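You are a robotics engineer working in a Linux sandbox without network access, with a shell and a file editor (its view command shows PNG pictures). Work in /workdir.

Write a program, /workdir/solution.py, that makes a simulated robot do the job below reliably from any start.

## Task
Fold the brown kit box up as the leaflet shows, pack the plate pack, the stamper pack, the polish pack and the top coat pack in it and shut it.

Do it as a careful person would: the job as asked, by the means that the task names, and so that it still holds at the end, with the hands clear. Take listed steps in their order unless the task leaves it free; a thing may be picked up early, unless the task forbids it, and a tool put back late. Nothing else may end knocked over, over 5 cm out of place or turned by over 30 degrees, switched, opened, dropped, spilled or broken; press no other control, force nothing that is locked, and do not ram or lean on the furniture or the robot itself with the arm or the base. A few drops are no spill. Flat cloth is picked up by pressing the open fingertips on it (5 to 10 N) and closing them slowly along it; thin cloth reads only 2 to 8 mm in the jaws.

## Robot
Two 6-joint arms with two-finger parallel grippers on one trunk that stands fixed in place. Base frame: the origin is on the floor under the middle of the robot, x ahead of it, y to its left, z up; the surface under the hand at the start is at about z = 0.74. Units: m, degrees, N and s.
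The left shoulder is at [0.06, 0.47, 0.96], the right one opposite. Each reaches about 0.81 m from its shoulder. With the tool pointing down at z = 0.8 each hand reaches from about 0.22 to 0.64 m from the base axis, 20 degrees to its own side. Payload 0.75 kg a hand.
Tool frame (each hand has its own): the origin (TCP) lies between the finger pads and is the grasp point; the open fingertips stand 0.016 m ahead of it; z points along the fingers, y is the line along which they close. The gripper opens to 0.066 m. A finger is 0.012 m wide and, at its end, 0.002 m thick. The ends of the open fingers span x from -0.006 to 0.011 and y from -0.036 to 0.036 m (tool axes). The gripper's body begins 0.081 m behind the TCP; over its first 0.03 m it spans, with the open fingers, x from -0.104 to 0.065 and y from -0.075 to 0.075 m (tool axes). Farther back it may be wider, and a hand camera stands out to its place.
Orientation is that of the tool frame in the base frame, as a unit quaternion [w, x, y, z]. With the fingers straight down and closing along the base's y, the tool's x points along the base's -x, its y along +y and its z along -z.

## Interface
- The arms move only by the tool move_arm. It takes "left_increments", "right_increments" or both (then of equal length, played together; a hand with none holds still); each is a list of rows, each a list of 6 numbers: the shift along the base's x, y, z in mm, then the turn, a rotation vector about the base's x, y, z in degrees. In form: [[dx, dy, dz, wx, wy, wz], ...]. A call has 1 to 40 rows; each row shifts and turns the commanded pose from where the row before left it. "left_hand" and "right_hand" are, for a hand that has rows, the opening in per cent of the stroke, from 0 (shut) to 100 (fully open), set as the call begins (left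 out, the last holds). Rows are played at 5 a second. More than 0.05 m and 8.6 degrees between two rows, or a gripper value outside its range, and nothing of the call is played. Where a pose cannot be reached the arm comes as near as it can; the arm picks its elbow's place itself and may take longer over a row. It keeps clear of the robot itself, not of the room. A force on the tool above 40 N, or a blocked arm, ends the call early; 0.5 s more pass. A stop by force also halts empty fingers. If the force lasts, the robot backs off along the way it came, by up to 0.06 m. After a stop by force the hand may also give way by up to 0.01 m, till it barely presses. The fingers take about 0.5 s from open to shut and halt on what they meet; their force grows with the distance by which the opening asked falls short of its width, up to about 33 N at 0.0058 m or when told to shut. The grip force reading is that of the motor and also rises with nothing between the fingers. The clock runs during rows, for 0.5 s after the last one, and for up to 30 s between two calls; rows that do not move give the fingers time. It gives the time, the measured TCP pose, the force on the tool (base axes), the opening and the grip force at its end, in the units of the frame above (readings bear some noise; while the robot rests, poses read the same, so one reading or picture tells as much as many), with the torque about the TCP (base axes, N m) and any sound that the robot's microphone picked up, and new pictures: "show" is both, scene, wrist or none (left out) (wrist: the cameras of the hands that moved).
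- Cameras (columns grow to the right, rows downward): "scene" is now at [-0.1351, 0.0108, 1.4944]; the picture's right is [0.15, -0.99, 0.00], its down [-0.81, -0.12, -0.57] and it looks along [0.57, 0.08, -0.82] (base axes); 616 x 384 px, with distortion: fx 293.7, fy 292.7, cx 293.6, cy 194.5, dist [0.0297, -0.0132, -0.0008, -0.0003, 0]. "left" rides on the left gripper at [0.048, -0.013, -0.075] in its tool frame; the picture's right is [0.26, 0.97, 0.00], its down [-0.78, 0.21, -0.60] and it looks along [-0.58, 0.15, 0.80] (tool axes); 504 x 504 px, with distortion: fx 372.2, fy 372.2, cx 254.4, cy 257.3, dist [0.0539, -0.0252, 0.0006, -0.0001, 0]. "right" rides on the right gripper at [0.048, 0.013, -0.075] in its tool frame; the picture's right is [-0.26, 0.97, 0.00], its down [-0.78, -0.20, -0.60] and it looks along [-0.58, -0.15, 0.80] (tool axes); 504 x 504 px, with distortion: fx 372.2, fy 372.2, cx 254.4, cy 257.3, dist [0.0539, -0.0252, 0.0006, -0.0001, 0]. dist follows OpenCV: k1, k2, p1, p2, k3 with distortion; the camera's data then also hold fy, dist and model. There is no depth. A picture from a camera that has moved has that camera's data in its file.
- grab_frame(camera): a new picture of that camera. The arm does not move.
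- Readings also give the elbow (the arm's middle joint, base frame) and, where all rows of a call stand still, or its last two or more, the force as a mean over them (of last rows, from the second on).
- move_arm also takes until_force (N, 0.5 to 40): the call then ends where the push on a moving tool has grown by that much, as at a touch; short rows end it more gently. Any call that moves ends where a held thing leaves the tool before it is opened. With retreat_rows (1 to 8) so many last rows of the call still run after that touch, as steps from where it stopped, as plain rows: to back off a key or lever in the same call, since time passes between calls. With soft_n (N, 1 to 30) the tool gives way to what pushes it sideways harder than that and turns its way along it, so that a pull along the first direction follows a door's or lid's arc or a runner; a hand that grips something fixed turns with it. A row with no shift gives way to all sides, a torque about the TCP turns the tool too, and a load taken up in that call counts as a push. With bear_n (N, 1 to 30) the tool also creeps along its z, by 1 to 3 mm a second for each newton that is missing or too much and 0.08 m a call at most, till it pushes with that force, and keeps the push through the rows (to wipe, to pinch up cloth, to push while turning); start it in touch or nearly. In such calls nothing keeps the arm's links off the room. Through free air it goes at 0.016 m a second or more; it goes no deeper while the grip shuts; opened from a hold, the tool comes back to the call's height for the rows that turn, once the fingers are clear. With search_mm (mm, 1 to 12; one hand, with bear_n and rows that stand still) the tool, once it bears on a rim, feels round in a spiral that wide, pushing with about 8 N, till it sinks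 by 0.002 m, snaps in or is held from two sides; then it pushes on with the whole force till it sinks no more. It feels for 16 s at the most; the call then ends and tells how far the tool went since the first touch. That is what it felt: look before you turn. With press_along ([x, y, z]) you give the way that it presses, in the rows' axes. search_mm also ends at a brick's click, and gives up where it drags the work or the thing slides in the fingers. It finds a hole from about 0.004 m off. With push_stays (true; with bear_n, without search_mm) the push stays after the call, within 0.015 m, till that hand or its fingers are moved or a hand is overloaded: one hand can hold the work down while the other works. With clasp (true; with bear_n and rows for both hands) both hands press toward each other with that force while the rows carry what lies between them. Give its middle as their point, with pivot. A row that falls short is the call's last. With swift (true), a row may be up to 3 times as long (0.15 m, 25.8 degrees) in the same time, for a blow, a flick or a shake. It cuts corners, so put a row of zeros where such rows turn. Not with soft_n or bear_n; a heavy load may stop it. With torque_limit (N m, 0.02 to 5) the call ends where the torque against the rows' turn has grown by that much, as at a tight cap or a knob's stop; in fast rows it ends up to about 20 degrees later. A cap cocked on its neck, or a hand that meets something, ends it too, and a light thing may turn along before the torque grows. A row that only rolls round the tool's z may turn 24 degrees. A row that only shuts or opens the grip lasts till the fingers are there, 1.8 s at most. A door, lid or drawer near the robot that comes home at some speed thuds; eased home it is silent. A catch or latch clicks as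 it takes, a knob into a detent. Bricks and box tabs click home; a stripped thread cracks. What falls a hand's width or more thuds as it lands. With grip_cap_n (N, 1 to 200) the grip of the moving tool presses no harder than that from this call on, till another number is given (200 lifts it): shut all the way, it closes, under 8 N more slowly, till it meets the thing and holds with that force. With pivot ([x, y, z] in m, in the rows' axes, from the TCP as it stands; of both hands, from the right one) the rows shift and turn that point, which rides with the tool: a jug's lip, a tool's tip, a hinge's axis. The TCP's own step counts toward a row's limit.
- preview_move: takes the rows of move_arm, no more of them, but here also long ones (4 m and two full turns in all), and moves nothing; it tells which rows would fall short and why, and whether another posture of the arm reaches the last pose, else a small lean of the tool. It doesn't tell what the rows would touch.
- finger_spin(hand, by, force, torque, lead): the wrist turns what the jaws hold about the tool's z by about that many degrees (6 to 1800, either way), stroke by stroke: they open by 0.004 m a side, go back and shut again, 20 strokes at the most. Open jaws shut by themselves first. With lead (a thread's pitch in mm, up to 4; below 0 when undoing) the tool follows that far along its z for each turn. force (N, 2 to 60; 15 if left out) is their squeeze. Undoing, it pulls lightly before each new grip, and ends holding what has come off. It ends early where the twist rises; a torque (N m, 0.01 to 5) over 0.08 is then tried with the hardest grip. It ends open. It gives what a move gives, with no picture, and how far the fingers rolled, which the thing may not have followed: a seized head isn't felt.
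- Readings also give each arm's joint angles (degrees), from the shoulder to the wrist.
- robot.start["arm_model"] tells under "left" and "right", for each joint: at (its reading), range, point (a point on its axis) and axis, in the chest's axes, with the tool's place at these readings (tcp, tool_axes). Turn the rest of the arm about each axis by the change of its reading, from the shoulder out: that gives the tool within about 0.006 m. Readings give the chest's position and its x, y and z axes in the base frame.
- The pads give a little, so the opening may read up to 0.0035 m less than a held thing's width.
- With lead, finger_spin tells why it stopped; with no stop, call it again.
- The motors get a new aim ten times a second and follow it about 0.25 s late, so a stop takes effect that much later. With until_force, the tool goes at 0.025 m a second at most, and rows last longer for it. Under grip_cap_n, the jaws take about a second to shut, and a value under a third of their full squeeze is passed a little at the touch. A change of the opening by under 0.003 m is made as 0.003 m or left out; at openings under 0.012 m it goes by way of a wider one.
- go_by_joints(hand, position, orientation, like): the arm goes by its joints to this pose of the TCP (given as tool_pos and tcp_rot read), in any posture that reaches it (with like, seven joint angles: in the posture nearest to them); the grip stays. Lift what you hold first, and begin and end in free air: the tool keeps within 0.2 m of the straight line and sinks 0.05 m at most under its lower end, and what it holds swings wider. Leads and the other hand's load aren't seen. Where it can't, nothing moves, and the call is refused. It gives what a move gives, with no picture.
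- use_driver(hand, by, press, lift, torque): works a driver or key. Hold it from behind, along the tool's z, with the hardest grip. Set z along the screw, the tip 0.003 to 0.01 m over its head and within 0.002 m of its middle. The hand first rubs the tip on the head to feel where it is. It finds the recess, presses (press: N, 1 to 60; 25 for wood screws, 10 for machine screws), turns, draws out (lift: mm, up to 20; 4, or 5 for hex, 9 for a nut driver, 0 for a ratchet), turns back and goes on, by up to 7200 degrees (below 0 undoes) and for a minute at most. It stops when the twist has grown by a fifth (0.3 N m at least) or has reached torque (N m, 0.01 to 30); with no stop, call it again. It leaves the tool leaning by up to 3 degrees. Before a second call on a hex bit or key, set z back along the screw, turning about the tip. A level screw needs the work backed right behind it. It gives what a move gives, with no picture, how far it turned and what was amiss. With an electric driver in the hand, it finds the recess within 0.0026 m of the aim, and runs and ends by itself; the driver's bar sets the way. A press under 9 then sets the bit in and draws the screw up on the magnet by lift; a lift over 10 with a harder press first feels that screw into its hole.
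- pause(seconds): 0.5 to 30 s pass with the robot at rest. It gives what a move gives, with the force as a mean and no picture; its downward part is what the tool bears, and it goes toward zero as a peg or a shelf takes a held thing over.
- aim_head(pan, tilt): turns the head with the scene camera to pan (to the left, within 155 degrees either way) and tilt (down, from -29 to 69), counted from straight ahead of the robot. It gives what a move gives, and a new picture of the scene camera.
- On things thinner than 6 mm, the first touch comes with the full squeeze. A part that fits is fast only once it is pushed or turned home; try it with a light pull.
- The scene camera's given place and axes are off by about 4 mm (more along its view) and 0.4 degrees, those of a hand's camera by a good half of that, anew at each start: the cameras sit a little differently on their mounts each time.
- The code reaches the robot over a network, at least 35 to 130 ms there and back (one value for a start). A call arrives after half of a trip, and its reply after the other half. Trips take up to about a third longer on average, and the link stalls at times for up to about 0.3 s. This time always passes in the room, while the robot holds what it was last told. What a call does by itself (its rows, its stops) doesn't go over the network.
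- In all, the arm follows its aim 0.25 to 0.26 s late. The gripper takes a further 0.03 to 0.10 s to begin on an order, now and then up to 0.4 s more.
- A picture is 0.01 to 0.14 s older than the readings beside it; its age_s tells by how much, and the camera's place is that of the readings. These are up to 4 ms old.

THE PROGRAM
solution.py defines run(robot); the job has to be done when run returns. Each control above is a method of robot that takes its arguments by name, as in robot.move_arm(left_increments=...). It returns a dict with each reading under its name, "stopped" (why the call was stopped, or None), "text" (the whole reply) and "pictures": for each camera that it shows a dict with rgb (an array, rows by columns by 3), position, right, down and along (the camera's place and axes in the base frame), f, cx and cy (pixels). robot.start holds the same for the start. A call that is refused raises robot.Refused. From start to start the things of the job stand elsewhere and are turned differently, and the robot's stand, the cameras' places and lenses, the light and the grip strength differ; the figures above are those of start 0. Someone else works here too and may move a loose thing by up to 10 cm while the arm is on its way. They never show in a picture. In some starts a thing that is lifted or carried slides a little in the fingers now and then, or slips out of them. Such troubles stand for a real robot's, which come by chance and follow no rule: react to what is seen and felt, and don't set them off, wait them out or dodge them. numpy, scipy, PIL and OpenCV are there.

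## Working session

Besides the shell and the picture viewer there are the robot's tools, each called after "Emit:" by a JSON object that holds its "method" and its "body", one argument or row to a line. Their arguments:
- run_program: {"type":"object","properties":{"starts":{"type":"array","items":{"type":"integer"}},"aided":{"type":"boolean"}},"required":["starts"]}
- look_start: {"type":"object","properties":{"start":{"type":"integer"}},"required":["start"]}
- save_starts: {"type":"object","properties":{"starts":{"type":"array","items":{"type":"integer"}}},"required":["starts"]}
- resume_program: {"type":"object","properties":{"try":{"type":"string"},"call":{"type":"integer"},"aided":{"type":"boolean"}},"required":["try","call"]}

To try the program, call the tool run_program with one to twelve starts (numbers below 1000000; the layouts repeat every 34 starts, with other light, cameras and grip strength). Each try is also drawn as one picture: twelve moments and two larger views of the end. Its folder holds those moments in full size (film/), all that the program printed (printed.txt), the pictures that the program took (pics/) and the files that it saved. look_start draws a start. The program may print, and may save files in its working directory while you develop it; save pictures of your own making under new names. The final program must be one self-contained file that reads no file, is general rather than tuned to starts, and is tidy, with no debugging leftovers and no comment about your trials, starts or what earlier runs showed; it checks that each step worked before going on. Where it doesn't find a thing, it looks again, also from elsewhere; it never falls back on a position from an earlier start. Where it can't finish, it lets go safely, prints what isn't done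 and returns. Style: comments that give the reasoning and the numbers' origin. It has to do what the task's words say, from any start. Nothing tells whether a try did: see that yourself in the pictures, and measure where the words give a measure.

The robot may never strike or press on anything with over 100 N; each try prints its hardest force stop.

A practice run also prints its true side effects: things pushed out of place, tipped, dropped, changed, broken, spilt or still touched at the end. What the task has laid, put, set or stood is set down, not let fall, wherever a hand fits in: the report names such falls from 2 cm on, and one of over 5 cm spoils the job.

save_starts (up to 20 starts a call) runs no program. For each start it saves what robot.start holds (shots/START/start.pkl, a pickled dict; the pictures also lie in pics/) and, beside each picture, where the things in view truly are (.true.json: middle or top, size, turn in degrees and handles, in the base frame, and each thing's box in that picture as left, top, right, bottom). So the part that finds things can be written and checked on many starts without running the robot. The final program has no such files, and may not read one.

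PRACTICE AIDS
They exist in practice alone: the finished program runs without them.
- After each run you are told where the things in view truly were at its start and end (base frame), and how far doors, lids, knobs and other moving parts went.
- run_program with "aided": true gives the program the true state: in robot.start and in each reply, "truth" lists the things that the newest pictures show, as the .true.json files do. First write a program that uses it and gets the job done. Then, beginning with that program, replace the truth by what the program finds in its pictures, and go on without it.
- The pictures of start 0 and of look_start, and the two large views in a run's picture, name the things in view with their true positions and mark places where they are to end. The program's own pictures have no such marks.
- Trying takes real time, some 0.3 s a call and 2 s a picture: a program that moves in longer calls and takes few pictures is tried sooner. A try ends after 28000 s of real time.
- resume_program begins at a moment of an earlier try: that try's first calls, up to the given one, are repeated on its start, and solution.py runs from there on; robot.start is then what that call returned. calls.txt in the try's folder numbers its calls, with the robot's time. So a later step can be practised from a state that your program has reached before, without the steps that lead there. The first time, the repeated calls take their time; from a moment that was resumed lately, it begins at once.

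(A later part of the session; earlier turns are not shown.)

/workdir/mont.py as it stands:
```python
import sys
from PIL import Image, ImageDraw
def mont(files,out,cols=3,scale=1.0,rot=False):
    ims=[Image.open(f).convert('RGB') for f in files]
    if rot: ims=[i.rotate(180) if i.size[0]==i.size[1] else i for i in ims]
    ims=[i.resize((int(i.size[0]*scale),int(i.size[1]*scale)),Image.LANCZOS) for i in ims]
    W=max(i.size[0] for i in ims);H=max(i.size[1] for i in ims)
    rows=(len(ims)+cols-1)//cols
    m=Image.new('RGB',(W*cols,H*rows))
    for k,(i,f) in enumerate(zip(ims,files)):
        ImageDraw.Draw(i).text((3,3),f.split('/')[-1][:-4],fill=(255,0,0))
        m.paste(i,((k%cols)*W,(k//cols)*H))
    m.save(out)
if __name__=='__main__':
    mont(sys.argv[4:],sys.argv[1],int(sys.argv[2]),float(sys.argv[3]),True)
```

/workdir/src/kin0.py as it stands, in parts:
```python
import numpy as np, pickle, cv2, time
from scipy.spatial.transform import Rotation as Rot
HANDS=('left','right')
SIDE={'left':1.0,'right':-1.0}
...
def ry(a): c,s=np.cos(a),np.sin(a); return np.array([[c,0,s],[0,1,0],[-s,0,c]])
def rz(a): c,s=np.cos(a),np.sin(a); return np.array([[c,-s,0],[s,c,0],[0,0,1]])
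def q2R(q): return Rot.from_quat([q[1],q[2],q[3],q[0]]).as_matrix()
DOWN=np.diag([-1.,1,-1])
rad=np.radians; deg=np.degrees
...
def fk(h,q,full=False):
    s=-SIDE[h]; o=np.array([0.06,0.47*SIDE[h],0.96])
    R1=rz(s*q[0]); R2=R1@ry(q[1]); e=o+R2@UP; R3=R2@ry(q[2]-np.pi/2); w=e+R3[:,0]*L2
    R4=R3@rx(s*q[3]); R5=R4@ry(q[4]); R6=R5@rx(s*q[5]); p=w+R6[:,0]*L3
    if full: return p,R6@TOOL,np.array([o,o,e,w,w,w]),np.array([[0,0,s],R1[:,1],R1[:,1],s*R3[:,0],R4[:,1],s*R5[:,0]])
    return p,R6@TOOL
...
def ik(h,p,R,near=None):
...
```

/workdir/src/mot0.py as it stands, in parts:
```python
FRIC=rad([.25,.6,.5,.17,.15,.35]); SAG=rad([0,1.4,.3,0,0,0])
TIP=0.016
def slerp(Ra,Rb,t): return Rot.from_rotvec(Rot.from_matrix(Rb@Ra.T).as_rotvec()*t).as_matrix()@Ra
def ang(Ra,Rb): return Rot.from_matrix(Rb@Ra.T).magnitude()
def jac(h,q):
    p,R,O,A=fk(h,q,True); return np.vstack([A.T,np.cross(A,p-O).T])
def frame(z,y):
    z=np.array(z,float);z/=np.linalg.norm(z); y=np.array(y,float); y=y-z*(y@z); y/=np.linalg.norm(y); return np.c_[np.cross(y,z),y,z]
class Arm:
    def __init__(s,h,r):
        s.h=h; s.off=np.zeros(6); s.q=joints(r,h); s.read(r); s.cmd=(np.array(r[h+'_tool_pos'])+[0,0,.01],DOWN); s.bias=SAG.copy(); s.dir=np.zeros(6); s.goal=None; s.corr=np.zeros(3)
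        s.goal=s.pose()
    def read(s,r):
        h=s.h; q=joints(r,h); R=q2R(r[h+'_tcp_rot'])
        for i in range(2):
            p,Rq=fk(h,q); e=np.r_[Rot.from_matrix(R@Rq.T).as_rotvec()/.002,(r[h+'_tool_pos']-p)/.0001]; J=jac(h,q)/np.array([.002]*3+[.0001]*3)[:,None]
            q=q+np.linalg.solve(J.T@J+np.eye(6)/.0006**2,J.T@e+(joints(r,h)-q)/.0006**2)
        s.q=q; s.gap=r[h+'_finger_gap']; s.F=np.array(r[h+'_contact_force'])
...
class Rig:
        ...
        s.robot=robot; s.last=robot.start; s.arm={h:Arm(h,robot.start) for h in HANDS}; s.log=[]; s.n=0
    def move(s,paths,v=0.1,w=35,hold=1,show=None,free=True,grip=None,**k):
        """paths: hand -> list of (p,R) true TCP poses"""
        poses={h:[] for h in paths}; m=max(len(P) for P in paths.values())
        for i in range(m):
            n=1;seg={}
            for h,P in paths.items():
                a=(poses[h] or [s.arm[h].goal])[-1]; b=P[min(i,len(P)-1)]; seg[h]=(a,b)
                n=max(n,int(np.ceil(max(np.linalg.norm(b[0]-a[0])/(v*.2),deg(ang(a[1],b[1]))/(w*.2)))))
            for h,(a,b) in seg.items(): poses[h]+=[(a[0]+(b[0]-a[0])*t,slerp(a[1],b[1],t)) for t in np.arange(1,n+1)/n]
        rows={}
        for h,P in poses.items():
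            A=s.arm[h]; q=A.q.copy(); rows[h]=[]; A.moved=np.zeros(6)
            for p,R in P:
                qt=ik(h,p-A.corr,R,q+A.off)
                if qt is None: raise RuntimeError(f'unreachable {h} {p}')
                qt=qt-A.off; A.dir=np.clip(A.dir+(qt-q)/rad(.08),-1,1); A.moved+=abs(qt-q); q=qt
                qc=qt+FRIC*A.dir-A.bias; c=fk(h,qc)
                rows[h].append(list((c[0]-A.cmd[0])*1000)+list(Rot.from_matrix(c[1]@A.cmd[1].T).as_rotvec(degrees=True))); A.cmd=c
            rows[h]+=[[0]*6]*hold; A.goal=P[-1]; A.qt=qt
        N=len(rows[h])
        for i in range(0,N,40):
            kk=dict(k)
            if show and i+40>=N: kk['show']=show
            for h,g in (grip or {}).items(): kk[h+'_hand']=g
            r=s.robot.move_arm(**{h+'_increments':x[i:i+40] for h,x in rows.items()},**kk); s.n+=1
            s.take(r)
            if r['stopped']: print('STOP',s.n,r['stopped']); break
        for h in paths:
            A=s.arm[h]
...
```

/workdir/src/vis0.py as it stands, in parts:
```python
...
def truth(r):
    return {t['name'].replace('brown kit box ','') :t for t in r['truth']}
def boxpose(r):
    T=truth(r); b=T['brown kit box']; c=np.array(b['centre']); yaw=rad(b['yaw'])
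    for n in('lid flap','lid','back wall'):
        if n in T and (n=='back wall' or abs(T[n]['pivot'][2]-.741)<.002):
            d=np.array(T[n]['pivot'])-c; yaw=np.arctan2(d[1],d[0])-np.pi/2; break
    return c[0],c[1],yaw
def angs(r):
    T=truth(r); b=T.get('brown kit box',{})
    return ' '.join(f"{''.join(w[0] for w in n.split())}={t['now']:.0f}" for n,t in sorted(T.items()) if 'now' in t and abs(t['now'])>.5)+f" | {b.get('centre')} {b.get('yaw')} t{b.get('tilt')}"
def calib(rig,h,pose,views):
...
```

Emit:
{"method": "run_program", "body": {
  "starts": [8],
  "aided": true
}}

```text
start 8: the program ran to its end; ended at 57 s after 51 calls; force stops 0; side effects: kit box is still touched; picture: runs/005_start8/film.png
truly, at the start (base frame, m): brown kit box middle [0.405, -0.005, 0.741], turned 168.0 degrees; plate pack middle [0.509, -0.352, 0.75], turned -180.0 degrees; brown kit box inside top [0.405, -0.006, 0.742], turned 168.0 degrees; stamper pack middle [0.364, -0.327, 0.755], turned 160.0 degrees; polish pack middle [0.44, 0.286, 0.753], turned 135.0 degrees; top coat pack middle [0.375, 0.421, 0.753], turned -165.0 degrees; brown kit box right front ear middle [0.315, 0.138, 0.741], turned to -0.0 degrees (shut 90.0, open 0.0); brown kit box wall top middle [0.435, 0.141, 0.741], turned to -0.0 degrees (shut 90.0, open 0.0); brown kit box front wall middle [0.43, 0.114, 0.741], turned to -0.0 degrees (shut 90.0, open 0.0); brown kit box inner wall middle [0.441, 0.169, 0.741], turned to -0.0 degrees (shut 90.0, open 0.0); brown kit box right back ear middle [0.267, -0.099, 0.741], turned to 0.0 degrees (shut 90.0, open 0.0); brown kit box right side middle [0.291, 0.019, 0.741], turned to -0.0 degrees (shut 90.0, open 0.0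); brown kit box right lid wing middle [0.251, -0.22, 0.741], turned to 0.0 degrees (shut 90.0, open 0.0); brown kit box back wall middle [0.381, -0.123, 0.741], turned to 0.0 degrees (shut 90.0, open 0.0); brown kit box lid middle [0.358, -0.238, 0.741], turned to -0.0 degrees (shut 90.0, open 0.0); brown kit box left front ear middle [0.544, 0.091, 0.741], turned to 0.0 degrees (shut 90.0, open 0.0)
truly, at the end (base frame, m): brown kit box middle [0.414, 0.004, 0.741], turned 167.0 degrees; plate pack middle [0.511, -0.347, 0.75], turned 176.0 degrees; brown kit box inside top [0.414, 0.003, 0.742], turned 167.0 degrees; stamper pack middle [0.368, -0.317, 0.755], turned 159.0 degrees; polish pack middle [0.44, 0.286, 0.753], turned 135.0 degrees; top coat pack middle [0.375, 0.421, 0.753], turned -165.0 degrees; brown kit box back wall middle [0.388, -0.114, 0.741], turned to 0.0 degrees (shut 90.0, open 0.0); brown kit box right side middle [0.3, 0.03, 0.741], turned to 0.0 degrees (shut 90.0, open 0.0); brown kit box right front ear middle [0.327, 0.148, 0.741], turned to 0.0 degrees (shut 90.0, open 0.0); brown kit box right back ear middle [0.274, -0.087, 0.741], turned to 0.0 degrees (shut 90.0, open 0.0); brown kit box left side middle [0.528, -0.021, 0.741], turned to 0.0 degrees (shut 90.0, open 0.0); brown kit box left back ear middle [0.502, -0.138, 0.741], turned to 0.0 degrees (shut 90.0, open 0.0); brown kit box front wall middle [0.44, 0.122, 0.741], turned to 0.0 degrees (shut 90.0, open 0.0); brown kit box lid middle [0.362, -0.228, 0.741], turned to -0.0 degrees (shut 90.0, open 0.0); brown kit box wall top middle [0.447, 0.15, 0.741], turned to -0.0 degrees (shut 90.0, open 0.0); brown kit box right lid wing middle [0.256, -0.208, 0.741], turned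 to 0.0 degrees (shut 90.0, open 0.0)
truly, parts that move: brown kit box right front ear turns from 90 (shut) to 0 (open) degrees: -0 at the start, -0 to -0 on the way, 0 at the end; brown kit box wall top turns from 90 (shut) to 0 (open) degrees: -0 at the start, -0 to -0 on the way, -0 at the end; brown kit box front wall turns from 90 (shut) to 0 (open) degrees: -0 at the start, -0 to -0 on the way, 0 at the end; brown kit box inner wall turns from 90 (shut) to 0 (open) degrees: -0 at the start, -0 to -0 on the way, -0 at the end; brown kit box right back ear turns from 90 (shut) to 0 (open) degrees: 0 at the start, 0 to 0 on the way, 0 at the end; brown kit box right side turns from 90 (shut) to 0 (open) degrees: -0 at the start, -0 to -0 on the way, 0 at the end; brown kit box right lid wing turns from 90 (shut) to 0 (open) degrees: 0 at the start, 0 to 0 on the way, 0 at the end; brown kit box back wall turns from 90 (shut) to 0 (open) degrees: 0 at the start, 0 to 0 on the way, 0 at the end
left off [ 2.06 -1.41  2.28 -0.7  -4.09  4.76] res [-0.59 -0.06 -0.46] [0.64 0.56 0.75] 0.09341553052220455
left off [ 2.1  -1.51  2.51 -0.78 -4.17  4.96] res [-0.65  0.7  -0.5 ] [0.46 0.21 0.66] 0.17760641136211514
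left off [ 1.97 -1.3   2.55 -0.96 -4.39  4.78] res [ 2.11  2.98 -6.24] [0.5  0.82 1.12] 0.19319392027522053
right off [-1.74  0.59 -1.55  1.91  2.11 -2.13] res [ 0.33 -0.02  0.15] [0.72 0.44 0.22] 0.15726172763687593
right off [-1.64  0.47 -1.43  1.99  2.09 -2.14] res [-1.05  0.3   0.36] [0.47 0.26 0.27] 0.14673412978509004
right off [-1.46  0.36 -1.28  2.    2.02 -1.95] res [-2.83  2.03  1.53] [1.12 1.64 1.28] 0.07472668203777755
hold [-3.91 41.62  6.72] [-6.5 -7.2 17.6]
19 hover  | [0.412, 0.003, 0.741] 168.0 t0 L [157.9 -40.8  10. ] [ 1.8 -5.8 -5.6]
21 z4  | [0.412, 0.003, 0.741] 168.0 t0 L [157.8 -40.7   3.8] [1.2 1.3 4. ]
23 z0  | [0.412, 0.003, 0.741] 168.0 t0 L [157.6 -40.6   2.8] [-2.3  5.8  9.3]
25 z-3  | [0.412, 0.003, 0.741] 168.0 t0 L [157.5 -40.6   2.8] [-5.6 11.1 14.6]
27 z-6  | [0.412, 0.003, 0.741] 168.0 t0 L [157.2 -39.8   2.6] [-8.  16.4 19.4]
29 x150  | [0.412, 0.003, 0.741] 168.0 t0 L [154.5 -37.2   2.8] [-10.8  15.1  13.4]
31 x146  | [0.412, 0.004, 0.741] 168.0 t0 L [152.2 -35.    2.8] [-9.8  9.6 14.8]
33 x143  | [0.413, 0.004, 0.741] 168.0 t0 L [149.8 -32.8   2.9] [-10.9  14.8  14.2]
35 x140  | [0.413, 0.004, 0.741] 168.0 t0 L [147.8 -32.1   2.9] [-12.   14.3  12.9]
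37 x138  | [0.413, 0.004, 0.741] 168.0 t0 L [147.5 -31.9   2.8] [-11.9  12.7  13.2]
39 x138 z2  | [0.414, 0.004, 0.741] 167.0 t0 L [142.9 -34.7   2.9] [-1.2 -3.2 -5.5]
41 x137 z6  | [0.414, 0.004, 0.741] 167.0 t0 L [142.6 -38.1   3.1] [-1.4 -5.3 -5.9]
43 x135 z12  | [0.414, 0.004, 0.741] 167.0 t0 L [135.1 -40.4  10.3] [-1.9  1.4 -6.4]
45 x131 z20  | [0.414, 0.004, 0.741] 167.0 t0 L [131.8 -40.3  18.8] [-1.4  1.9 -5.9]
47 x120 z25  | [0.414, 0.004, 0.741] 167.0 t0 L [120.5 -38.5  25.4] [-5.  10.   2.6]
49 x105 z25  | [0.414, 0.004, 0.741] 167.0 t0 L [105.1 -39.6  25.6] [-6.3 10.   2.3]
51 off  | [0.414, 0.004, 0.741] 167.0 t0 L [158.7 -40.2  29.9] [ 4.5 -7.5 -5. ]
```

```bash
cd /workdir; cat > reg3.py <<'EOF'
import sys
exec(open('src/kin0.py').read()+open('src/mot0.py').read())
np.set_printoptions(precision=2,suppress=True,linewidth=200)
for s in (3,8):
  st,log=pickle.load(open(f'runs/004_start{s}/log.pkl','rb'))
  for h in HANDS:
    R0=q2R(st[h+'_tcp_rot']); A=Arm(h,st); E=[];T=[];Q=[]
    for c,r in log:
        A.read(r); qc=ik(h,c[h][0]+[0,0,.01],c[h][1]@R0.T@DOWN,A.q)
        if qc is None or A.q[2]<rad(30): continue
        F=r.get(h+'_mean force',r[h+'_contact_force'])
        tau=jac(h,A.q).T@np.r_[r[h+'_wrist_torque'],F]; E.append(A.q-qc);T.append(tau);Q.append(A.q)
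    E=np.array(E);T=np.array(T)
    out=[]
    for j in range(6):
        k=np.polyfit(E[:,j],T[:,j],1); out.append(f'K={k[0]:.1f} e0={deg(-k[1]/k[0]):.2f} r={np.corrcoef(E[:,j],T[:,j])[0,1]:.2f} |t|={np.percentile(abs(T[:,j]),80):.2f}')
    print(s,h,' ; '.join(out))
for e,t,q in list(zip(E,T,Q))[-28:]: print(deg(q).round(0),deg(e),t)
EOF
python3 reg3.py; P=runs/005_start8/pics; ls $P | grep left.png | tr '\n' ' '
```

```text
3 left K=24.0 e0=0.52 r=0.37 |t|=0.68 ; K=-4.8 e0=7.23 r=-0.10 |t|=1.06 ; K=164.4 e0=0.56 r=0.70 |t|=3.12 ; K=-2.3 e0=2.57 r=-0.04 |t|=0.26 ; K=-131.0 e0=-0.39 r=-0.34 |t|=2.16 ; K=8.2 e0=-0.11 r=0.71 |t|=0.14
3 right K=23.1 e0=0.32 r=0.31 |t|=0.38 ; K=-10.2 e0=2.94 r=-0.14 |t|=0.94 ; K=207.4 e0=0.65 r=0.69 |t|=3.46 ; K=-28.8 e0=-0.24 r=-0.59 |t|=0.17 ; K=-46.9 e0=-1.02 r=-0.10 |t|=2.36 ; K=9.9 e0=0.12 r=0.76 |t|=0.11
8 left K=20.0 e0=-0.01 r=0.24 |t|=0.57 ; K=-16.4 e0=3.01 r=-0.17 |t|=1.33 ; K=253.0 e0=0.67 r=0.79 |t|=3.51 ; K=-2.8 e0=0.86 r=-0.04 |t|=0.26 ; K=-3.4 e0=-4.75 r=-0.01 |t|=2.52 ; K=6.3 e0=0.13 r=0.36 |t|=0.10
8 right K=25.0 e0=-0.29 r=0.32 |t|=0.37 ; K=-22.3 e0=1.32 r=-0.30 |t|=0.80 ; K=140.2 e0=0.99 r=0.68 |t|=3.02 ; K=-18.1 e0=0.17 r=-0.31 |t|=0.21 ; K=-81.9 e0=-0.76 r=-0.24 |t|=2.07 ; K=13.4 e0=-0.37 r=0.81 |t|=0.11
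[ 57.  45.  57.  18.  81. -47.] [ 0.25  1.54  1.39 -0.09 -0.57 -0.28] [ 0.52  1.57  1.76 -0.12  0.86  0.09]
[ 57.  45.  57.  18.  80. -47.] [-0.22  0.5   1.4  -0.06 -0.48 -0.85] [ 0.55  0.42  2.42 -0.23  2.21 -0.08]
[ 57.  45.  57.  18.  80. -47.] [-0.2   0.58  1.31 -0.06 -0.55 -0.85] [ 0.55  0.28  2.29 -0.22  2.14 -0.09]
[ 52.  19. 104. -16.  69.   4.] [-0.02  1.75  0.19  0.44 -0.46 -0.98] [ 0.65  0.21 -2.97 -0.09 -2.15 -0.06]
[ 51.  20. 102. -16.  71.   4.] [ 0.13  0.31  1.47  0.17 -0.93 -0.09] [-0.43  0.63  3.09  0.46  1.64  0.07]
[ 52.  17. 107. -16.  68.   6.] [-0.44  1.53  0.61  0.13 -0.92 -0.64] [ 0.32  0.01 -2.92 -0.34 -2.07 -0.08]
[54. 24. 91. -1. 63. 20.] [-0.3   0.31  1.34  0.07 -0.37 -0.64] [-0.42  0.76  3.46 -0.33  2.24 -0.17]
[54. 25. 91.  1. 61. 19.] [ 0.38  0.3   1.35 -0.12 -0.49  0.28] [0.21 0.65 3.13 0.07 2.04 0.13]
[56. 25. 90. -3. 63. 24.] [-0.13  0.82  1.29  0.17 -0.55 -0.58] [-0.34  1.34  2.66 -0.1   1.31 -0.1 ]
[ 41.  15.  96.  -5.  79. -12.] [ 0.2   1.86  0.32  0.08 -0.73 -0.03] [ 0.37 -0.13 -3.52  0.21 -2.5   0.17]
[ 39.  15.  97.  -4.  79. -16.] [ 0.11  1.28  0.28 -0.03 -0.38  0.02] [ 0.27 -0.66 -2.44  0.03 -1.24  0.13]
[ 40.  13. 100.  -5.  76. -12.] [-0.32  1.57  0.41  0.24 -0.46 -0.84] [-0.06 -0.03 -3.16 -0.18 -2.06 -0.1 ]
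[ 39.  15. 104.  12.  76.  -3.] [ 0.27  0.49  0.24 -0.11 -0.48 -0.72] [ 0.28 -1.12 -1.08  0.1   0.04 -0.16]
[ 39.  15. 104.  12.  76.  -3.] [ 0.14  0.52  0.41 -0.01 -0.88 -0.66] [ 0.16 -0.99 -1.09  0.25 -0.28 -0.13]
[ 37.  15. 104.  14.  77.  -5.] [ 0.22  0.49  0.72 -0.18 -0.47 -0.26] [ 0.3  -0.5   0.66  0.04  0.63  0.12]
[56. 41. 60. -1. 77. 41.] [-0.34  0.1   2.56  0.22 -1.21 -0.88] [-0.36  1.35  3.67 -0.06  2.75 -0.07]
[56. 41. 59. -0. 77. 42.] [-0.23  0.85  1.55 -0.09 -0.86 -0.73] [-0.15  0.96  1.74 -0.21  1.21 -0.17]
[56. 41. 63. -4. 75. 42.] [-0.42  1.83  1.22  0.1  -1.   -0.32] [ 0.04 -0.39 -4.31 -0.06 -3.55 -0.02]
[ 50.  13. 119.  -4.  40. -39.] [ 0.07  1.51  0.47  0.11 -0.58 -0.35] [ 0.43  0.38 -2.64  0.16 -1.6   0.07]
[ 49.  14. 116.  -2.  44. -44.] [ 0.25  0.46  1.14  0.01 -0.41  0.09] [0.48 0.5  2.84 0.23 1.46 0.06]
[ 48.  15. 117.  -4.  39. -40.] [ 0.07  0.4   0.46  0.64 -0.36 -1.29] [ 0.13 -1.38 -1.32 -0.09 -0.27 -0.11]
[61. 49. 40. -8. 93. 22.] [-0.15 -0.49  3.58  0.05 -1.92 -0.39] [-0.5   1.78  4.08 -0.04  3.58 -0.15]
[60. 45. 50. -7. 86. 23.] [ 0.2   1.74  1.52  0.31 -1.11 -0.49] [ 0.94 -1.11 -4.74  0.   -4.19 -0.15]
[63. 44. 51. -9. 87. 23.] [-0.24  1.83  1.17  0.4  -0.6  -0.58] [ 0.04 -0.03 -2.64 -0.12 -2.76 -0.09]
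[ 48.  14. 102.   1.  56.  26.] [ 0.18  1.96  0.17  0.01 -0.35 -0.03] [ 0.25  0.05 -3.17  0.08 -2.03  0.03]
[ 46.  13. 103.   3.  54.  22.] [ 0.15  1.72  0.26 -0.08 -0.28  0.09] [ 0.22 -0.03 -3.39  0.22 -2.07  0.11]
[ 47.  13. 101.   0.  55.  26.] [-0.3   1.    1.05  0.23 -0.4  -0.53] [-0.36  1.26  2.64 -0.17  1.2  -0.11]
[ 17.  -9. 112.   1.  78.  17.] [ 0.02  1.18  0.97  0.08 -0.7  -0.19] [ 0.05  0.84 -0.42  0.23 -0.95  0.14]
000_left.png 002_left.png 003_left.png 005_left.png 020_left.png 021_left.png 022_left.png 023_left.png 033_left.png 035_left.png 037_left.png 039_left.png 041_left.png 043_left.png 045_left.png 047_left.png 049_left.png 051_left.png 053_left.png 
```

```bash
cd /workdir; P=runs/005_start8/pics; python3 mont.py v/a.png 4 0.9 $P/023_left.png $P/033_left.png $P/039_left.png $P/041_left.png $P/043_left.png $P/045_left.png $P/047_left.png $P/044_scene.png
```

```text
(no output)
```

View /workdir/v/a.png

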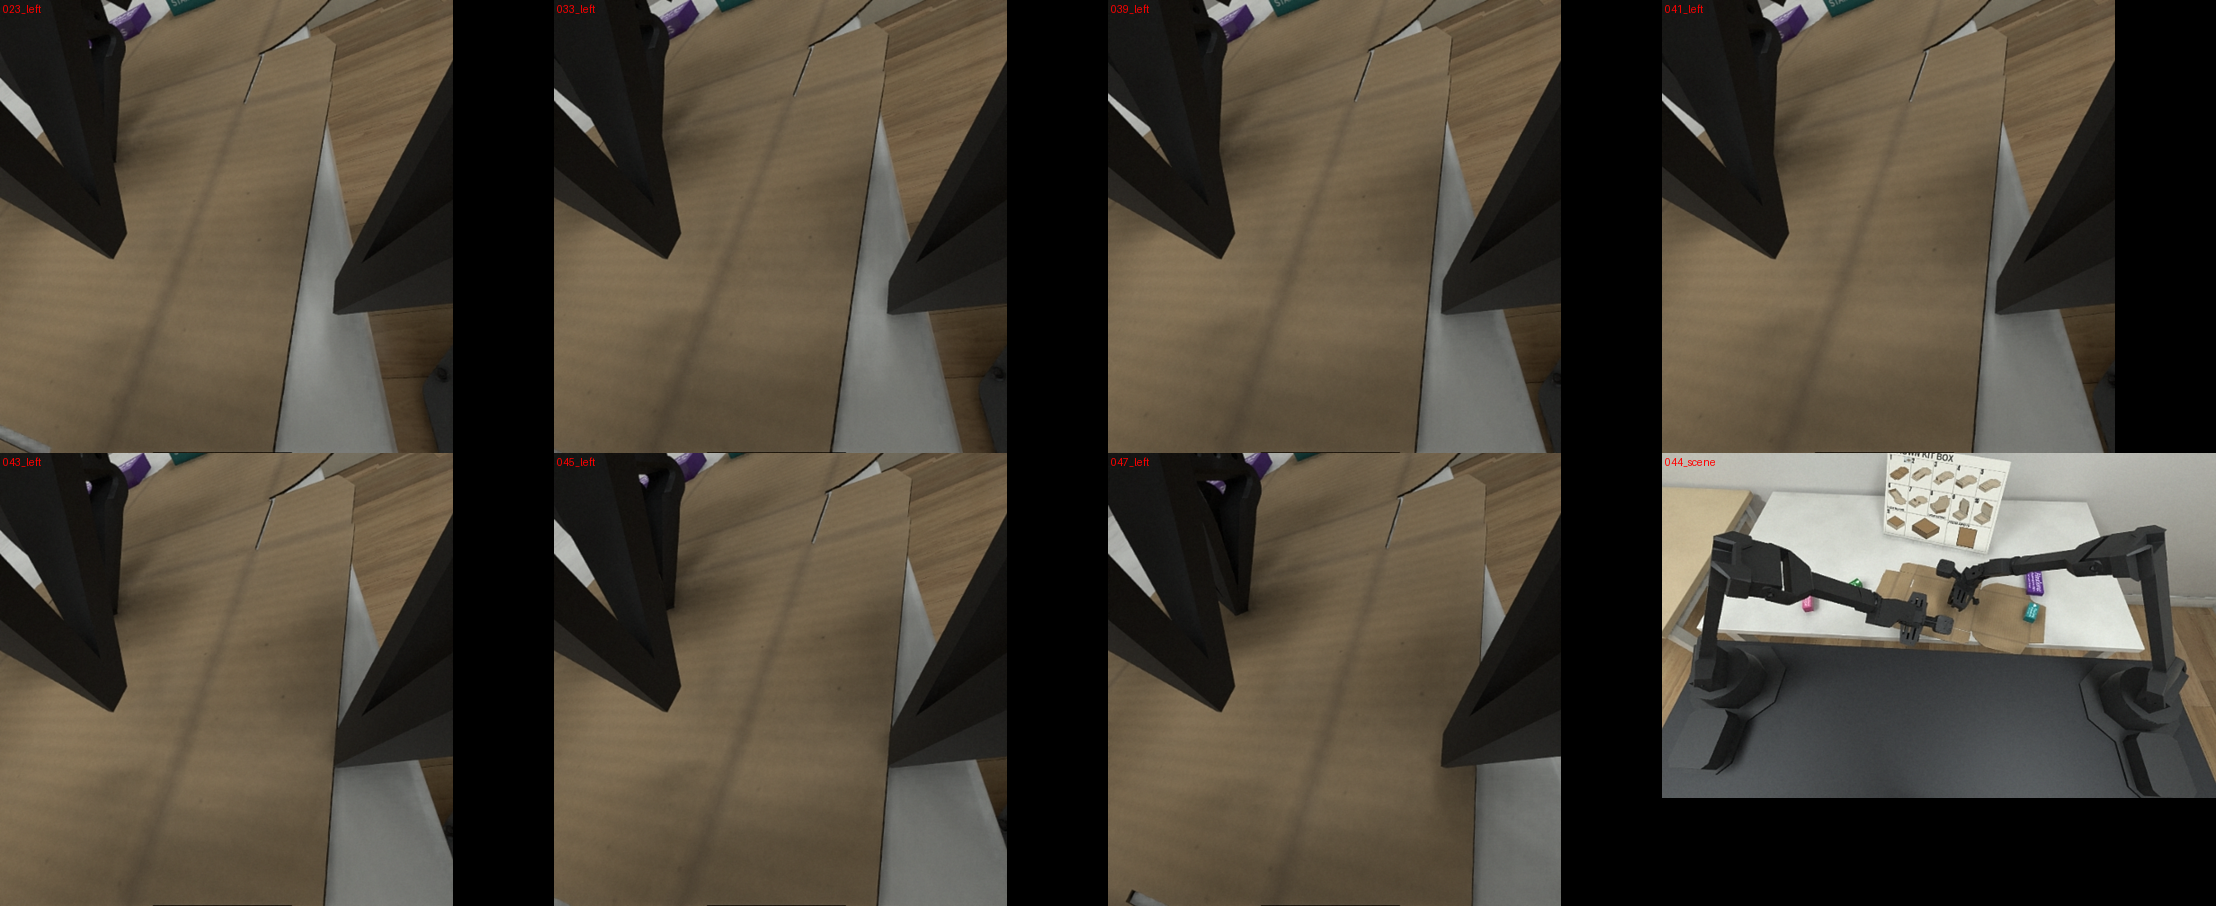

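```bash
cd /workdir; python3 - <<'EOF'
s=open('src/mot0.py').read()
s=s.replace("def move(s,paths,v=0.1,w=35,hold=1,show=None,free=True,grip=None,**k):","def move(s,paths,v=0.1,w=35,hold=1,show=None,free=True,grip=None,force=None,**k):")
s=s.replace("            for p,R in P:\n","            F0=A.push; A.push=np.array((force or {}).get(h,[0,0,0]),float)\n            for i,(p,R) in enumerate(P):\n")
s=s.replace("qc=qt+FRIC*A.dir-A.bias; c=fk(h,qc)","""qc=qt+FRIC*A.dir-A.bias
                F=F0+(A.push-F0)*min(1,(i+1)/min(len(P),3))
                if F.any():
                    tau=jac(h,qt).T@np.r_[np.cross(R[:,2]*TIP,F),F]; qc=qc+tau/KP
                c=fk(h,qc)""")
s=s.replace("s.corr=np.zeros(3)","s.corr=np.zeros(3); s.push=np.zeros(3)")
s=s.replace("TIP=0.016","TIP=0.016\nKP=np.array([200,265,227,30,60,15.])")
open('src/mot0.py','w').write(s)
exec(open('src/kin0.py').read()+s)
np.set_printoptions(precision=2,suppress=True,linewidth=200)
a=rad(25); inn=np.array([.978,-.208,0]); Rl=frame(inn*np.sin(a)+[0,0,-np.cos(a)],inn)
q=ik('left',np.array([.27,.06,.77]),Rl); print(deg(q))
for K in ([43,265,227,10,37,10],[200,265,227,30,60,15],[200,265,227,300,300,15],[200,200,100,30,40,15]):
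    J=jac('left',q)[3:]; C=J@np.diag(1/np.array(K,float))@J.T; print(np.linalg.inv(C)@[0,0,.003],C@[0,0,-1]*1e4)
EOF
cat > src/e2.py <<'EOF'
def run(robot):
    rig=Rig(robot); pose=boxpose(robot.start); B=rz(pose[2]); O=np.array([pose[0],pose[1],.74])
    W=lambda x,y,z=0: O+B@np.array([x,y,z])/1000
    ex,ey=B[:,0],B[:,1]
    sx=-1 if ex[0]>0 else 1
    rig.move({h:[(np.array([.33,.33*SIDE[h],.98]),DOWN)] for h in HANDS},v=.2)
    for h in HANDS:
        s=SIDE[h]
        calib(rig,h,pose,[(np.array([.33,.2*s,.95]),rz(-s*rad(a))@ry(rad(10))@DOWN) for a in (20,60)]+[(np.array([.36,.1*s,.88]),rz(-s*rad(40))@ry(rad(-10))@rz(rad(-s*10))@DOWN)])
        rig.go(h,[.33,.33*s,.95],DOWN,v=.2)
    def rep(tag,h='left'):
        r=robot.grab_frame(camera='scene'); rig.n+=1
        print(rig.n,tag,angs(r),h[0],(B.T@(tip(h)-O)*1000).round(1),rig.arm[h].F); return r
    def tip(h):
        p,R=rig.arm[h].pose(); return p+R@loc
    loc=np.array([0,0,TIP])
    Rr=frame([0.1,.45,-1],[-1,0.3,0])
    rig.go('right',W(0,50,30)-Rr[:,2]*TIP,Rr,grip={'right':0},tol=.002)
    rig.go('right',W(0,50,3)-Rr[:,2]*TIP,Rr,v=.03,free=False); rep('f0','right')
    for f in (5,10,15):
        rig.go('right',W(0,50,3)-Rr[:,2]*TIP,Rr,v=.03,free=False,force={'right':[0,0,-f]}); r=rep(f'f{f}','right')
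    pose=boxpose(r); B=rz(pose[2]); O=np.array([pose[0],pose[1],.74])
    inn=-sx*ex
    loc=np.array([0,-.033,TIP])
    for a in (25,10,40):
        a=rad(a)
        Rl=frame(inn*np.sin(a)+[0,0,-np.cos(a)],inn)
        go=lambda x,z,**k: rig.go('left',W(sx*x,-40,z)-Rl@loc,Rl,**k)
        go(152,40); go(152,10,tol=.001)
        go(152,-1,v=.02,free=False); rep('down'); z0=(tip('left')[2]-.74)*1000
        for x in (145,141,138,135): go(x,z0-1,v=.02,free=False,show='wrist'); rep(f'x{x}')
        for x,z in ((135,3),(135,7),(133,12),(128,20),(115,25),(100,25)): go(x,z0+z,v=.02,free=False,show='wrist'); r=rep(f'x{x} z{z}')
        go(160,30); r=rep('off')
        if truth(r)['right side' if sx>0 else 'left side']['now']>5: break
        pose=boxpose(r); B=rz(pose[2]); O=np.array([pose[0],pose[1],.74])
EOF
cat src/kin0.py src/mot0.py src/vis0.py src/e2.py > solution.py
```

```text
[ 72.01  33.54 105.36 -39.97  34.73   2.07]
[-1.38  2.13  4.55] [ -7.18   8.25 -12.64]
[-2.14  2.72  5.3 ] [ -3.96   7.5  -11.1 ]
[-2.83  4.94  6.98] [ -2.5    7.21 -10.41]
[-1.73  1.91  3.95] [ -5.98  13.64 -16.85]
```

Emit:
{"method": "run_program", "body": {
  "starts": [8],
  "aided": true
}}

```text
start 8: the program ran to its end; ended at 100 s after 108 calls; force stops 0; side effects: kit box is still touched; picture: runs/006_start8/film.png
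truly, at the start (base frame, m): brown kit box middle [0.405, -0.005, 0.741], turned 168.0 degrees; plate pack middle [0.509, -0.352, 0.75], turned -180.0 degrees; brown kit box inside top [0.405, -0.006, 0.742], turned 168.0 degrees; stamper pack middle [0.364, -0.327, 0.755], turned 160.0 degrees; polish pack middle [0.44, 0.286, 0.753], turned 135.0 degrees; top coat pack middle [0.375, 0.421, 0.753], turned -165.0 degrees; brown kit box right front ear middle [0.315, 0.138, 0.741], turned to -0.0 degrees (shut 90.0, open 0.0); brown kit box wall top middle [0.435, 0.141, 0.741], turned to -0.0 degrees (shut 90.0, open 0.0); brown kit box front wall middle [0.43, 0.114, 0.741], turned to -0.0 degrees (shut 90.0, open 0.0); brown kit box inner wall middle [0.441, 0.169, 0.741], turned to -0.0 degrees (shut 90.0, open 0.0); brown kit box right back ear middle [0.267, -0.099, 0.741], turned to 0.0 degrees (shut 90.0, open 0.0); brown kit box right side middle [0.291, 0.019, 0.741], turned to -0.0 degrees (shut 90.0, open 0.0); brown kit box right lid wing middle [0.251, -0.22, 0.741], turned to 0.0 degrees (shut 90.0, open 0.0); brown kit box back wall middle [0.381, -0.123, 0.741], turned to 0.0 degrees (shut 90.0, open 0.0); brown kit box lid middle [0.358, -0.238, 0.741], turned to -0.0 degrees (shut 90.0, open 0.0); brown kit box left front ear middle [0.544, 0.091, 0.741], turned to 0.0 degrees (shut 90.0, open 0.0)
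truly, at the end (base frame, m): brown kit box middle [0.41, -0.004, 0.741], turned 167.0 degrees; plate pack middle [0.508, -0.352, 0.75], turned -179.0 degrees; brown kit box inside top [0.41, -0.005, 0.742], turned 167.0 degrees; stamper pack middle [0.362, -0.325, 0.755], turned 159.0 degrees; polish pack middle [0.44, 0.286, 0.753], turned 135.0 degrees; brown kit box back wall middle [0.384, -0.122, 0.741], turned to 0.0 degrees (shut 90.0, open 0.0); brown kit box right side middle [0.296, 0.022, 0.741], turned to 0.0 degrees (shut 90.0, open 0.0); brown kit box right front ear middle [0.324, 0.14, 0.741], turned to 0.0 degrees (shut 90.0, open 0.0); brown kit box right back ear middle [0.27, -0.095, 0.741], turned to 0.0 degrees (shut 90.0, open 0.0); brown kit box left back ear middle [0.498, -0.147, 0.741], turned to 0.0 degrees (shut 90.0, open 0.0); brown kit box left side middle [0.525, -0.03, 0.741], turned to 0.0 degrees (shut 90.0, open 0.0); brown kit box front wall middle [0.437, 0.114, 0.741], turned to 0.0 degrees (shut 90.0, open 0.0); brown kit box wall top middle [0.443, 0.141, 0.741], turned to -0.0 degrees (shut 90.0, open 0.0); brown kit box lid middle [0.358, -0.236, 0.741], turned to -0.0 degrees (shut 90.0, open 0.0); brown kit box inner wall middle [0.45, 0.169, 0.741], turned to -0.0 degrees (shut 90.0, open 0.0); brown kit box right lid wing middle [0.251, -0.215, 0.741], turned to 0.0 degrees (shut 90.0, open 0.0)
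truly, parts that move: brown kit box right front ear turns from 90 (shut) to 0 (open) degrees: -0 at the start, -0 to -0 on the way, 0 at the end; brown kit box wall top turns from 90 (shut) to 0 (open) degrees: -0 at the start, -0 to -0 on the way, -0 at the end; brown kit box front wall turns from 90 (shut) to 0 (open) degrees: -0 at the start, -0 to -0 on the way, 0 at the end; brown kit box inner wall turns from 90 (shut) to 0 (open) degrees: -0 at the start, -0 to -0 on the way, -0 at the end; brown kit box right back ear turns from 90 (shut) to 0 (open) degrees: 0 at the start, 0 to 0 on the way, 0 at the end; brown kit box right side turns from 90 (shut) to 0 (open) degrees: -0 at the start, -0 to 5.9 on the way, 0 at the end; brown kit box right lid wing turns from 90 (shut) to 0 (open) degrees: 0 at the start, 0 to 0 on the way, 0 at the end; brown kit box back wall turns from 90 (shut) to 0 (open) degrees: 0 at the start, 0 to 0 on the way, 0 at the end
-0.003, 0.741] 167.0 t0 l [135.7 -43.4   7.1] [-2.1  2.  -6.3]
42 x133 z12  | [0.41, -0.003, 0.741] 167.0 t0 l [134.5 -42.5  11.6] [-1.5  1.8 -6.5]
44 x128 z20  | [0.41, -0.003, 0.741] 167.0 t0 l [129.2 -42.1  20.3] [-1.7  0.3 -5.7]
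46 x115 z25  | [0.41, -0.003, 0.741] 167.0 t0 l [116.6 -40.8  26.7] [-6.   9.9  1.3]
48 x100 z25  | [0.41, -0.003, 0.741] 167.0 t0 l [100.5 -40.9  26. ] [-5.6 10.3  1.5]
50 off  | [0.41, -0.003, 0.741] 167.0 t0 l [159.7 -40.4  27.8] [  4.  -10.8  -5.6]
57 down  | [0.41, -0.003, 0.741] 167.0 t0 l [150.7 -39.5   2.8] [-3.7  8.8  9.9]
59 x145  | [0.41, -0.003, 0.741] 167.0 t0 l [149.1 -38.1   2.9] [-7.4 10.   4.6]
61 x141  | [0.41, -0.003, 0.741] 167.0 t0 l [148.4 -37.7   2.7] [-10.7  11.5   6.3]
63 x138  | [0.41, -0.003, 0.741] 167.0 t0 l [148.2 -37.4   2.6] [-13.3  15.4   9.9]
65 x135  | [0.41, -0.004, 0.741] 167.0 t0 l [147.5 -36.8   2.7] [-16.2  17.1  11.3]
67 x135 z3  | [0.41, -0.004, 0.741] 167.0 t0 l [147.4 -36.8   2.9] [-6.   1.5 -4.4]
69 x135 z7 rs=1 | [0.41, -0.004, 0.741] 167.0 t0 l [147.3 -36.9   3.8] [-5.4  2.3 -6.5]
71 x133 z12 rs=6 | [0.41, -0.004, 0.741] 167.0 t0 l [146.9 -37.    7.6] [-6.2  1.9 -7.2]
73 x128 z20  | [0.411, -0.004, 0.741] 167.0 t0 l [128.9 -42.1  20.7] [-0.5  0.1 -5. ]
75 x115 z25  | [0.411, -0.004, 0.741] 167.0 t0 l [115.7 -39.7  27.9] [-8.2 10.4  2.7]
77 x100 z25  | [0.411, -0.004, 0.741] 167.0 t0 l [101.9 -38.7  27.3] [-7.4 11.1  2.6]
79 off  | [0.41, -0.004, 0.741] 167.0 t0 l [160.7 -40.   28.2] [  7.  -10.7  -5.1]
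86 down  | [0.41, -0.004, 0.741] 167.0 t0 l [148.  -40.3   3.8] [0.  9.  9.2]
88 x145  | [0.41, -0.004, 0.741] 167.0 t0 l [147.8 -38.9   4. ] [-0.9  4.7  0.1]
90 x141  | [0.41, -0.004, 0.741] 167.0 t0 l [147.  -36.4   3.7] [-5.1 11.   7.1]
92 x138  | [0.41, -0.004, 0.741] 167.0 t0 l [145.2 -34.4   3.7] [-3.9  8.   7.3]
94 x135  | [0.41, -0.004, 0.741] 167.0 t0 l [144.1 -33.9   3.7] [-5.1 10.   8.2]
96 x135 z3  | [0.41, -0.004, 0.741] 167.0 t0 l [141.  -36.6   5.8] [ 0.7 -4.  -8.1]
98 x135 z7  | [0.41, -0.004, 0.741] 167.0 t0 l [140.1 -35.8   9.4] [ 1.1 -5.9 -6.6]
100 x133 z12  | [0.41, -0.004, 0.741] 167.0 t0 l [139.5 -35.7  14.5] [ 0.3 -1.7 -6.7]
102 x128 z20  | [0.41, -0.004, 0.741] 167.0 t0 l [135.7 -37.8  21.4] [-1.3  1.7 -6.7]
104 x115 z25  | [0.41, -0.004, 0.741] 167.0 t0 l [122.1 -36.4  26.6] [-3.4  6.2 -0.1]
106 x100 z25  | [0.41, -0.004, 0.741] 167.0 t0 l [107.6 -36.7  27.2] [-4.5  8.6  3.1]
108 off  | [0.41, -0.004, 0.741] 167.0 t0 l [149.6 -45.5  30.1] [ 10.6 -12.2  -6.7]
```

```bash
cd /workdir; sed -n 7,22p runs/006_start8/printed.txt; P=runs/006_start8/pics; ls $P | grep left.png | tr '\n' ' '
```

```text
15 f0  | [0.408, -0.002, 0.741] 168.0 t0 r [-0.7 48.   6.9] [-6.9 -8.5  9.4]
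17 f5  | [0.408, -0.002, 0.741] 168.0 t0 r [-0.8 47.6  6.7] [-1.8 -0.7 14. ]
19 f10  | [0.408, -0.002, 0.741] 168.0 t0 r [-0.7 47.6  6.6] [-1.2 -1.  16.3]
21 f15  | [0.408, -0.002, 0.741] 168.0 t0 r [-0.8 47.6  6.5] [ 4.1  3.1 18.9]
28 down  | [0.408, -0.002, 0.741] 168.0 t0 l [151.4 -40.4   3.1] [-4.1 11.2 10. ]
30 x145  | [0.408, -0.002, 0.741] 168.0 t0 l [149.8 -38.1   3. ] [-7.   9.8  5.1]
32 x141  | [0.408, -0.002, 0.741] 168.0 t0 l [148.8 -34.8   3. ] [-9.7 11.3  9.3]
34 x138  | [0.409, -0.003, 0.741] 168.0 t0 l [147.8 -32.8   2.8] [-10.6  10.    9.1]
36 x135  | [0.409, -0.003, 0.741] 168.0 t0 l [147.5 -32.3   3. ] [-12.1  11.3  10.9]
38 x135 z3  | [0.41, -0.003, 0.741] 167.0 t0 l [147.4 -35.1   2.7] [-5.3 -1.1 -5.3]
40 x135 z7  | [0.41, -0.003, 0.741] 167.0 t0 l [135.7 -43.4   7.1] [-2.1  2.  -6.3]
42 x133 z12  | [0.41, -0.003, 0.741] 167.0 t0 l [134.5 -42.5  11.6] [-1.5  1.8 -6.5]
44 x128 z20  | [0.41, -0.003, 0.741] 167.0 t0 l [129.2 -42.1  20.3] [-1.7  0.3 -5.7]
46 x115 z25  | [0.41, -0.003, 0.741] 167.0 t0 l [116.6 -40.8  26.7] [-6.   9.9  1.3]
48 x100 z25  | [0.41, -0.003, 0.741] 167.0 t0 l [100.5 -40.9  26. ] [-5.6 10.3  1.5]
50 off  | [0.41, -0.003, 0.741] 167.0 t0 l [159.7 -40.4  27.8] [  4.  -10.8  -5.6]
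000_left.png 002_left.png 003_left.png 005_left.png 034_left.png 036_left.png 038_left.png 040_left.png 042_left.png 044_left.png 046_left.png 048_left.png 050_left.png 052_left.png 064_left.png 066_left.png 068_left.png 070_left.png 072_left.png 074_left.png 076_left.png 078_left.png 080_left.png 082_left.png 094_left.png 096_left.png 098_left.png 100_left.png 102_left.png 104_left.png 106_left.png 108_left.png 110_left.png 112_left.png 
```

```bash
cd /workdir; cat > src/e2.py <<'EOF'
def run(robot):
    rig=Rig(robot); pose=boxpose(robot.start); B=rz(pose[2]); O=np.array([pose[0],pose[1],.74])
    W=lambda x,y,z=0: O+B@np.array([x,y,z])/1000
    ex,ey=B[:,0],B[:,1]
    sx=-1 if ex[0]>0 else 1
    rig.move({h:[(np.array([.33,.33*SIDE[h],.98]),DOWN)] for h in HANDS},v=.2)
    for h in HANDS:
        s=SIDE[h]
        calib(rig,h,pose,[(np.array([.33,.2*s,.95]),rz(-s*rad(a))@ry(rad(10))@DOWN) for a in (20,60)]+[(np.array([.36,.1*s,.88]),rz(-s*rad(40))@ry(rad(-10))@rz(rad(-s*10))@DOWN)])
        rig.go(h,[.33,.33*s,.95],DOWN,v=.2)
    def rep(tag,h='left'):
        r=robot.grab_frame(camera='scene'); rig.n+=1
        print(rig.n,tag,angs(r),h[0],(B.T@(tip(h)-O)*1000).round(1),rig.arm[h].F,rig.last[h+'_finger_gap'],rig.last[h+'_finger_force']); return r
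    def tip(h):
        p,R=rig.arm[h].pose(); return p+R@[0,-rig.arm[h].gap/2,TIP]
    Rr=frame([0.1,.45,-1],[-1,0.3,0])
    rig.go('right',W(-30*sx,30,30)-Rr[:,2]*TIP,Rr,grip={'right':0},tol=.002)
    rig.go('right',W(-30*sx,30,7)-Rr[:,2]*TIP,Rr,v=.03,free=False); rep('f0','right')
    rig.go('right',W(-30*sx,30,5)-Rr[:,2]*TIP,Rr,v=.03,free=False,force={'right':[0,0,-12]}); r=rep('f','right')
    inn=-sx*ex
    loc=np.array([0,-.033,TIP])
    for a,cap in ((6,2),(6,4),(4,1)):
        pose=boxpose(r); B=rz(pose[2]); O=np.array([pose[0],pose[1],.74])
        a=rad(a)
        Rl=frame(inn*np.sin(a)+[0,0,-np.cos(a)],inn)
        go=lambda x,z,**k: rig.go('left',W(sx*x,-20,z)-Rl@loc,Rl,**k)
        go(152,40,grip={'left':100}); go(152,10,tol=.001)
        go(152,-1,v=.02,free=False); rep('down'); z0=(tip('left')[2]-.74)*1000
        go(152,z0-.5,free=False,hold=6,grip={'left':0},grip_cap_n=cap,show='wrist'); rep('shut')
        for z in (2,5,10,20,30,38): go(152,z0+z,v=.02,free=False,show='wrist'); r=rep(f'z{z}')
        if truth(r)['right side' if sx>0 else 'left side']['now']>15: break
    go(152,z0+38,grip={'left':100},grip_cap_n=200,hold=4); r=rep('open')
    for x in (115,105,95,85,75,65,55):
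        go(152,25); go(x,25,v=.03); r=rep(f'x{x}'); go(152,25); rep('back')
EOF
cat src/kin0.py src/mot0.py src/vis0.py src/e2.py > solution.py
sed -i 's/^import numpy as np, pickle, cv2, time/import numpy as np, pickle, cv2, time, builtins\ndef print(*a): builtins.print(*a,file=open("out.txt","a"))/' solution.py; cat > b.sh <<'EOF'
cat "$@" > solution.py
sed -i 's/^import numpy as np, pickle, cv2, time/import numpy as np, pickle, cv2, time, builtins\ndef print(*a): builtins.print(*a,file=open("out.txt","a"))/' solution.py
EOF
```

```text
(no output)
```

Emit:
{"method": "run_program", "body": {
  "starts": [8],
  "aided": true
}}

```text
start 8: the program ran to its end; ended at 126 s after 116 calls; force stops 0; side effects: kit box is still touched; picture: runs/007_start8/film.png
truly, at the start (base frame, m): brown kit box middle [0.405, -0.005, 0.741], turned 168.0 degrees; plate pack middle [0.509, -0.352, 0.75], turned -180.0 degrees; brown kit box inside top [0.405, -0.006, 0.742], turned 168.0 degrees; stamper pack middle [0.364, -0.327, 0.755], turned 160.0 degrees; polish pack middle [0.44, 0.286, 0.753], turned 135.0 degrees; top coat pack middle [0.375, 0.421, 0.753], turned -165.0 degrees; brown kit box right front ear middle [0.315, 0.138, 0.741], turned to -0.0 degrees (shut 90.0, open 0.0); brown kit box wall top middle [0.435, 0.141, 0.741], turned to -0.0 degrees (shut 90.0, open 0.0); brown kit box front wall middle [0.43, 0.114, 0.741], turned to -0.0 degrees (shut 90.0, open 0.0); brown kit box inner wall middle [0.441, 0.169, 0.741], turned to -0.0 degrees (shut 90.0, open 0.0); brown kit box right back ear middle [0.267, -0.099, 0.741], turned to 0.0 degrees (shut 90.0, open 0.0); brown kit box right side middle [0.291, 0.019,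 0.741], turned to -0.0 degrees (shut 90.0, open 0.0); brown kit box right lid wing middle [0.251, -0.22, 0.741], turned to 0.0 degrees (shut 90.0, open 0.0); brown kit box back wall middle [0.381, -0.123, 0.741], turned to 0.0 degrees (shut 90.0, open 0.0); brown kit box lid middle [0.358, -0.238, 0.741], turned to -0.0 degrees (shut 90.0, open 0.0); brown kit box left front ear middle [0.544, 0.091, 0.741], turned to 0.0 degrees (shut 90.0, open 0.0)
truly, at the end (base frame, m): brown kit box middle [0.409, -0.006, 0.741], turned 168.0 degrees; plate pack middle [0.509, -0.353, 0.75], turned -179.0 degrees; brown kit box inside top [0.409, -0.007, 0.742], turned 168.0 degrees; stamper pack middle [0.363, -0.327, 0.755], turned 159.0 degrees; polish pack middle [0.44, 0.286, 0.753], turned 135.0 degrees; top coat pack middle [0.375, 0.421, 0.753], turned -165.0 degrees; brown kit box right side middle [0.295, 0.019, 0.741], turned to 0.8 degrees (shut 90.0, open 0.0); brown kit box back wall middle [0.383, -0.124, 0.741], turned to 0.0 degrees (shut 90.0, open 0.0); brown kit box left side middle [0.523, -0.031, 0.741], turned to 0.0 degrees (shut 90.0, open 0.0); brown kit box right front ear middle [0.321, 0.138, 0.741], turned to 0.0 degrees (shut 90.0, open 0.0); brown kit box left back ear middle [0.497, -0.148, 0.741], turned to 0.0 degrees (shut 90.0, open 0.0); brown kit box right back ear middle [0.269, -0.098, 0.741], turned to 0.0 degrees (shut 90.0, open 0.0); brown kit box front wall middle [0.435, 0.112, 0.741], turned to 0.0 degrees (shut 90.0, open 0.0); brown kit box wall top middle [0.441, 0.14, 0.741], turned to -0.0 degrees (shut 90.0, open 0.0); brown kit box left front ear middle [0.549, 0.088, 0.741], turned to 0.0 degrees (shut 90.0, open 0.0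); brown kit box inner wall middle [0.447, 0.167, 0.741], turned to -0.0 degrees (shut 90.0, open 0.0)
truly, parts that move: brown kit box right front ear turns from 90 (shut) to 0 (open) degrees: -0 at the start, -0 to -0 on the way, 0 at the end; brown kit box wall top turns from 90 (shut) to 0 (open) degrees: -0 at the start, -0 to -0 on the way, -0 at the end; brown kit box front wall turns from 90 (shut) to 0 (open) degrees: -0 at the start, -0 to -0 on the way, 0 at the end; brown kit box inner wall turns from 90 (shut) to 0 (open) degrees: -0 at the start, -0 to -0 on the way, -0 at the end; brown kit box right back ear turns from 90 (shut) to 0 (open) degrees: 0 at the start, 0 to 0 on the way, 0 at the end; brown kit box right side turns from 90 (shut) to 0 (open) degrees: -0 at the start, -0 to 0.8 on the way, 0.8 at the end; brown kit box right lid wing turns from 90 (shut) to 0 (open) degrees: 0 at the start, 0 to 0 on the way, 0 at the end; brown kit box back wall turns from 90 (shut) to 0 (open) degrees: 0 at the start, 0 to 0 on the way, 0 at the end
```

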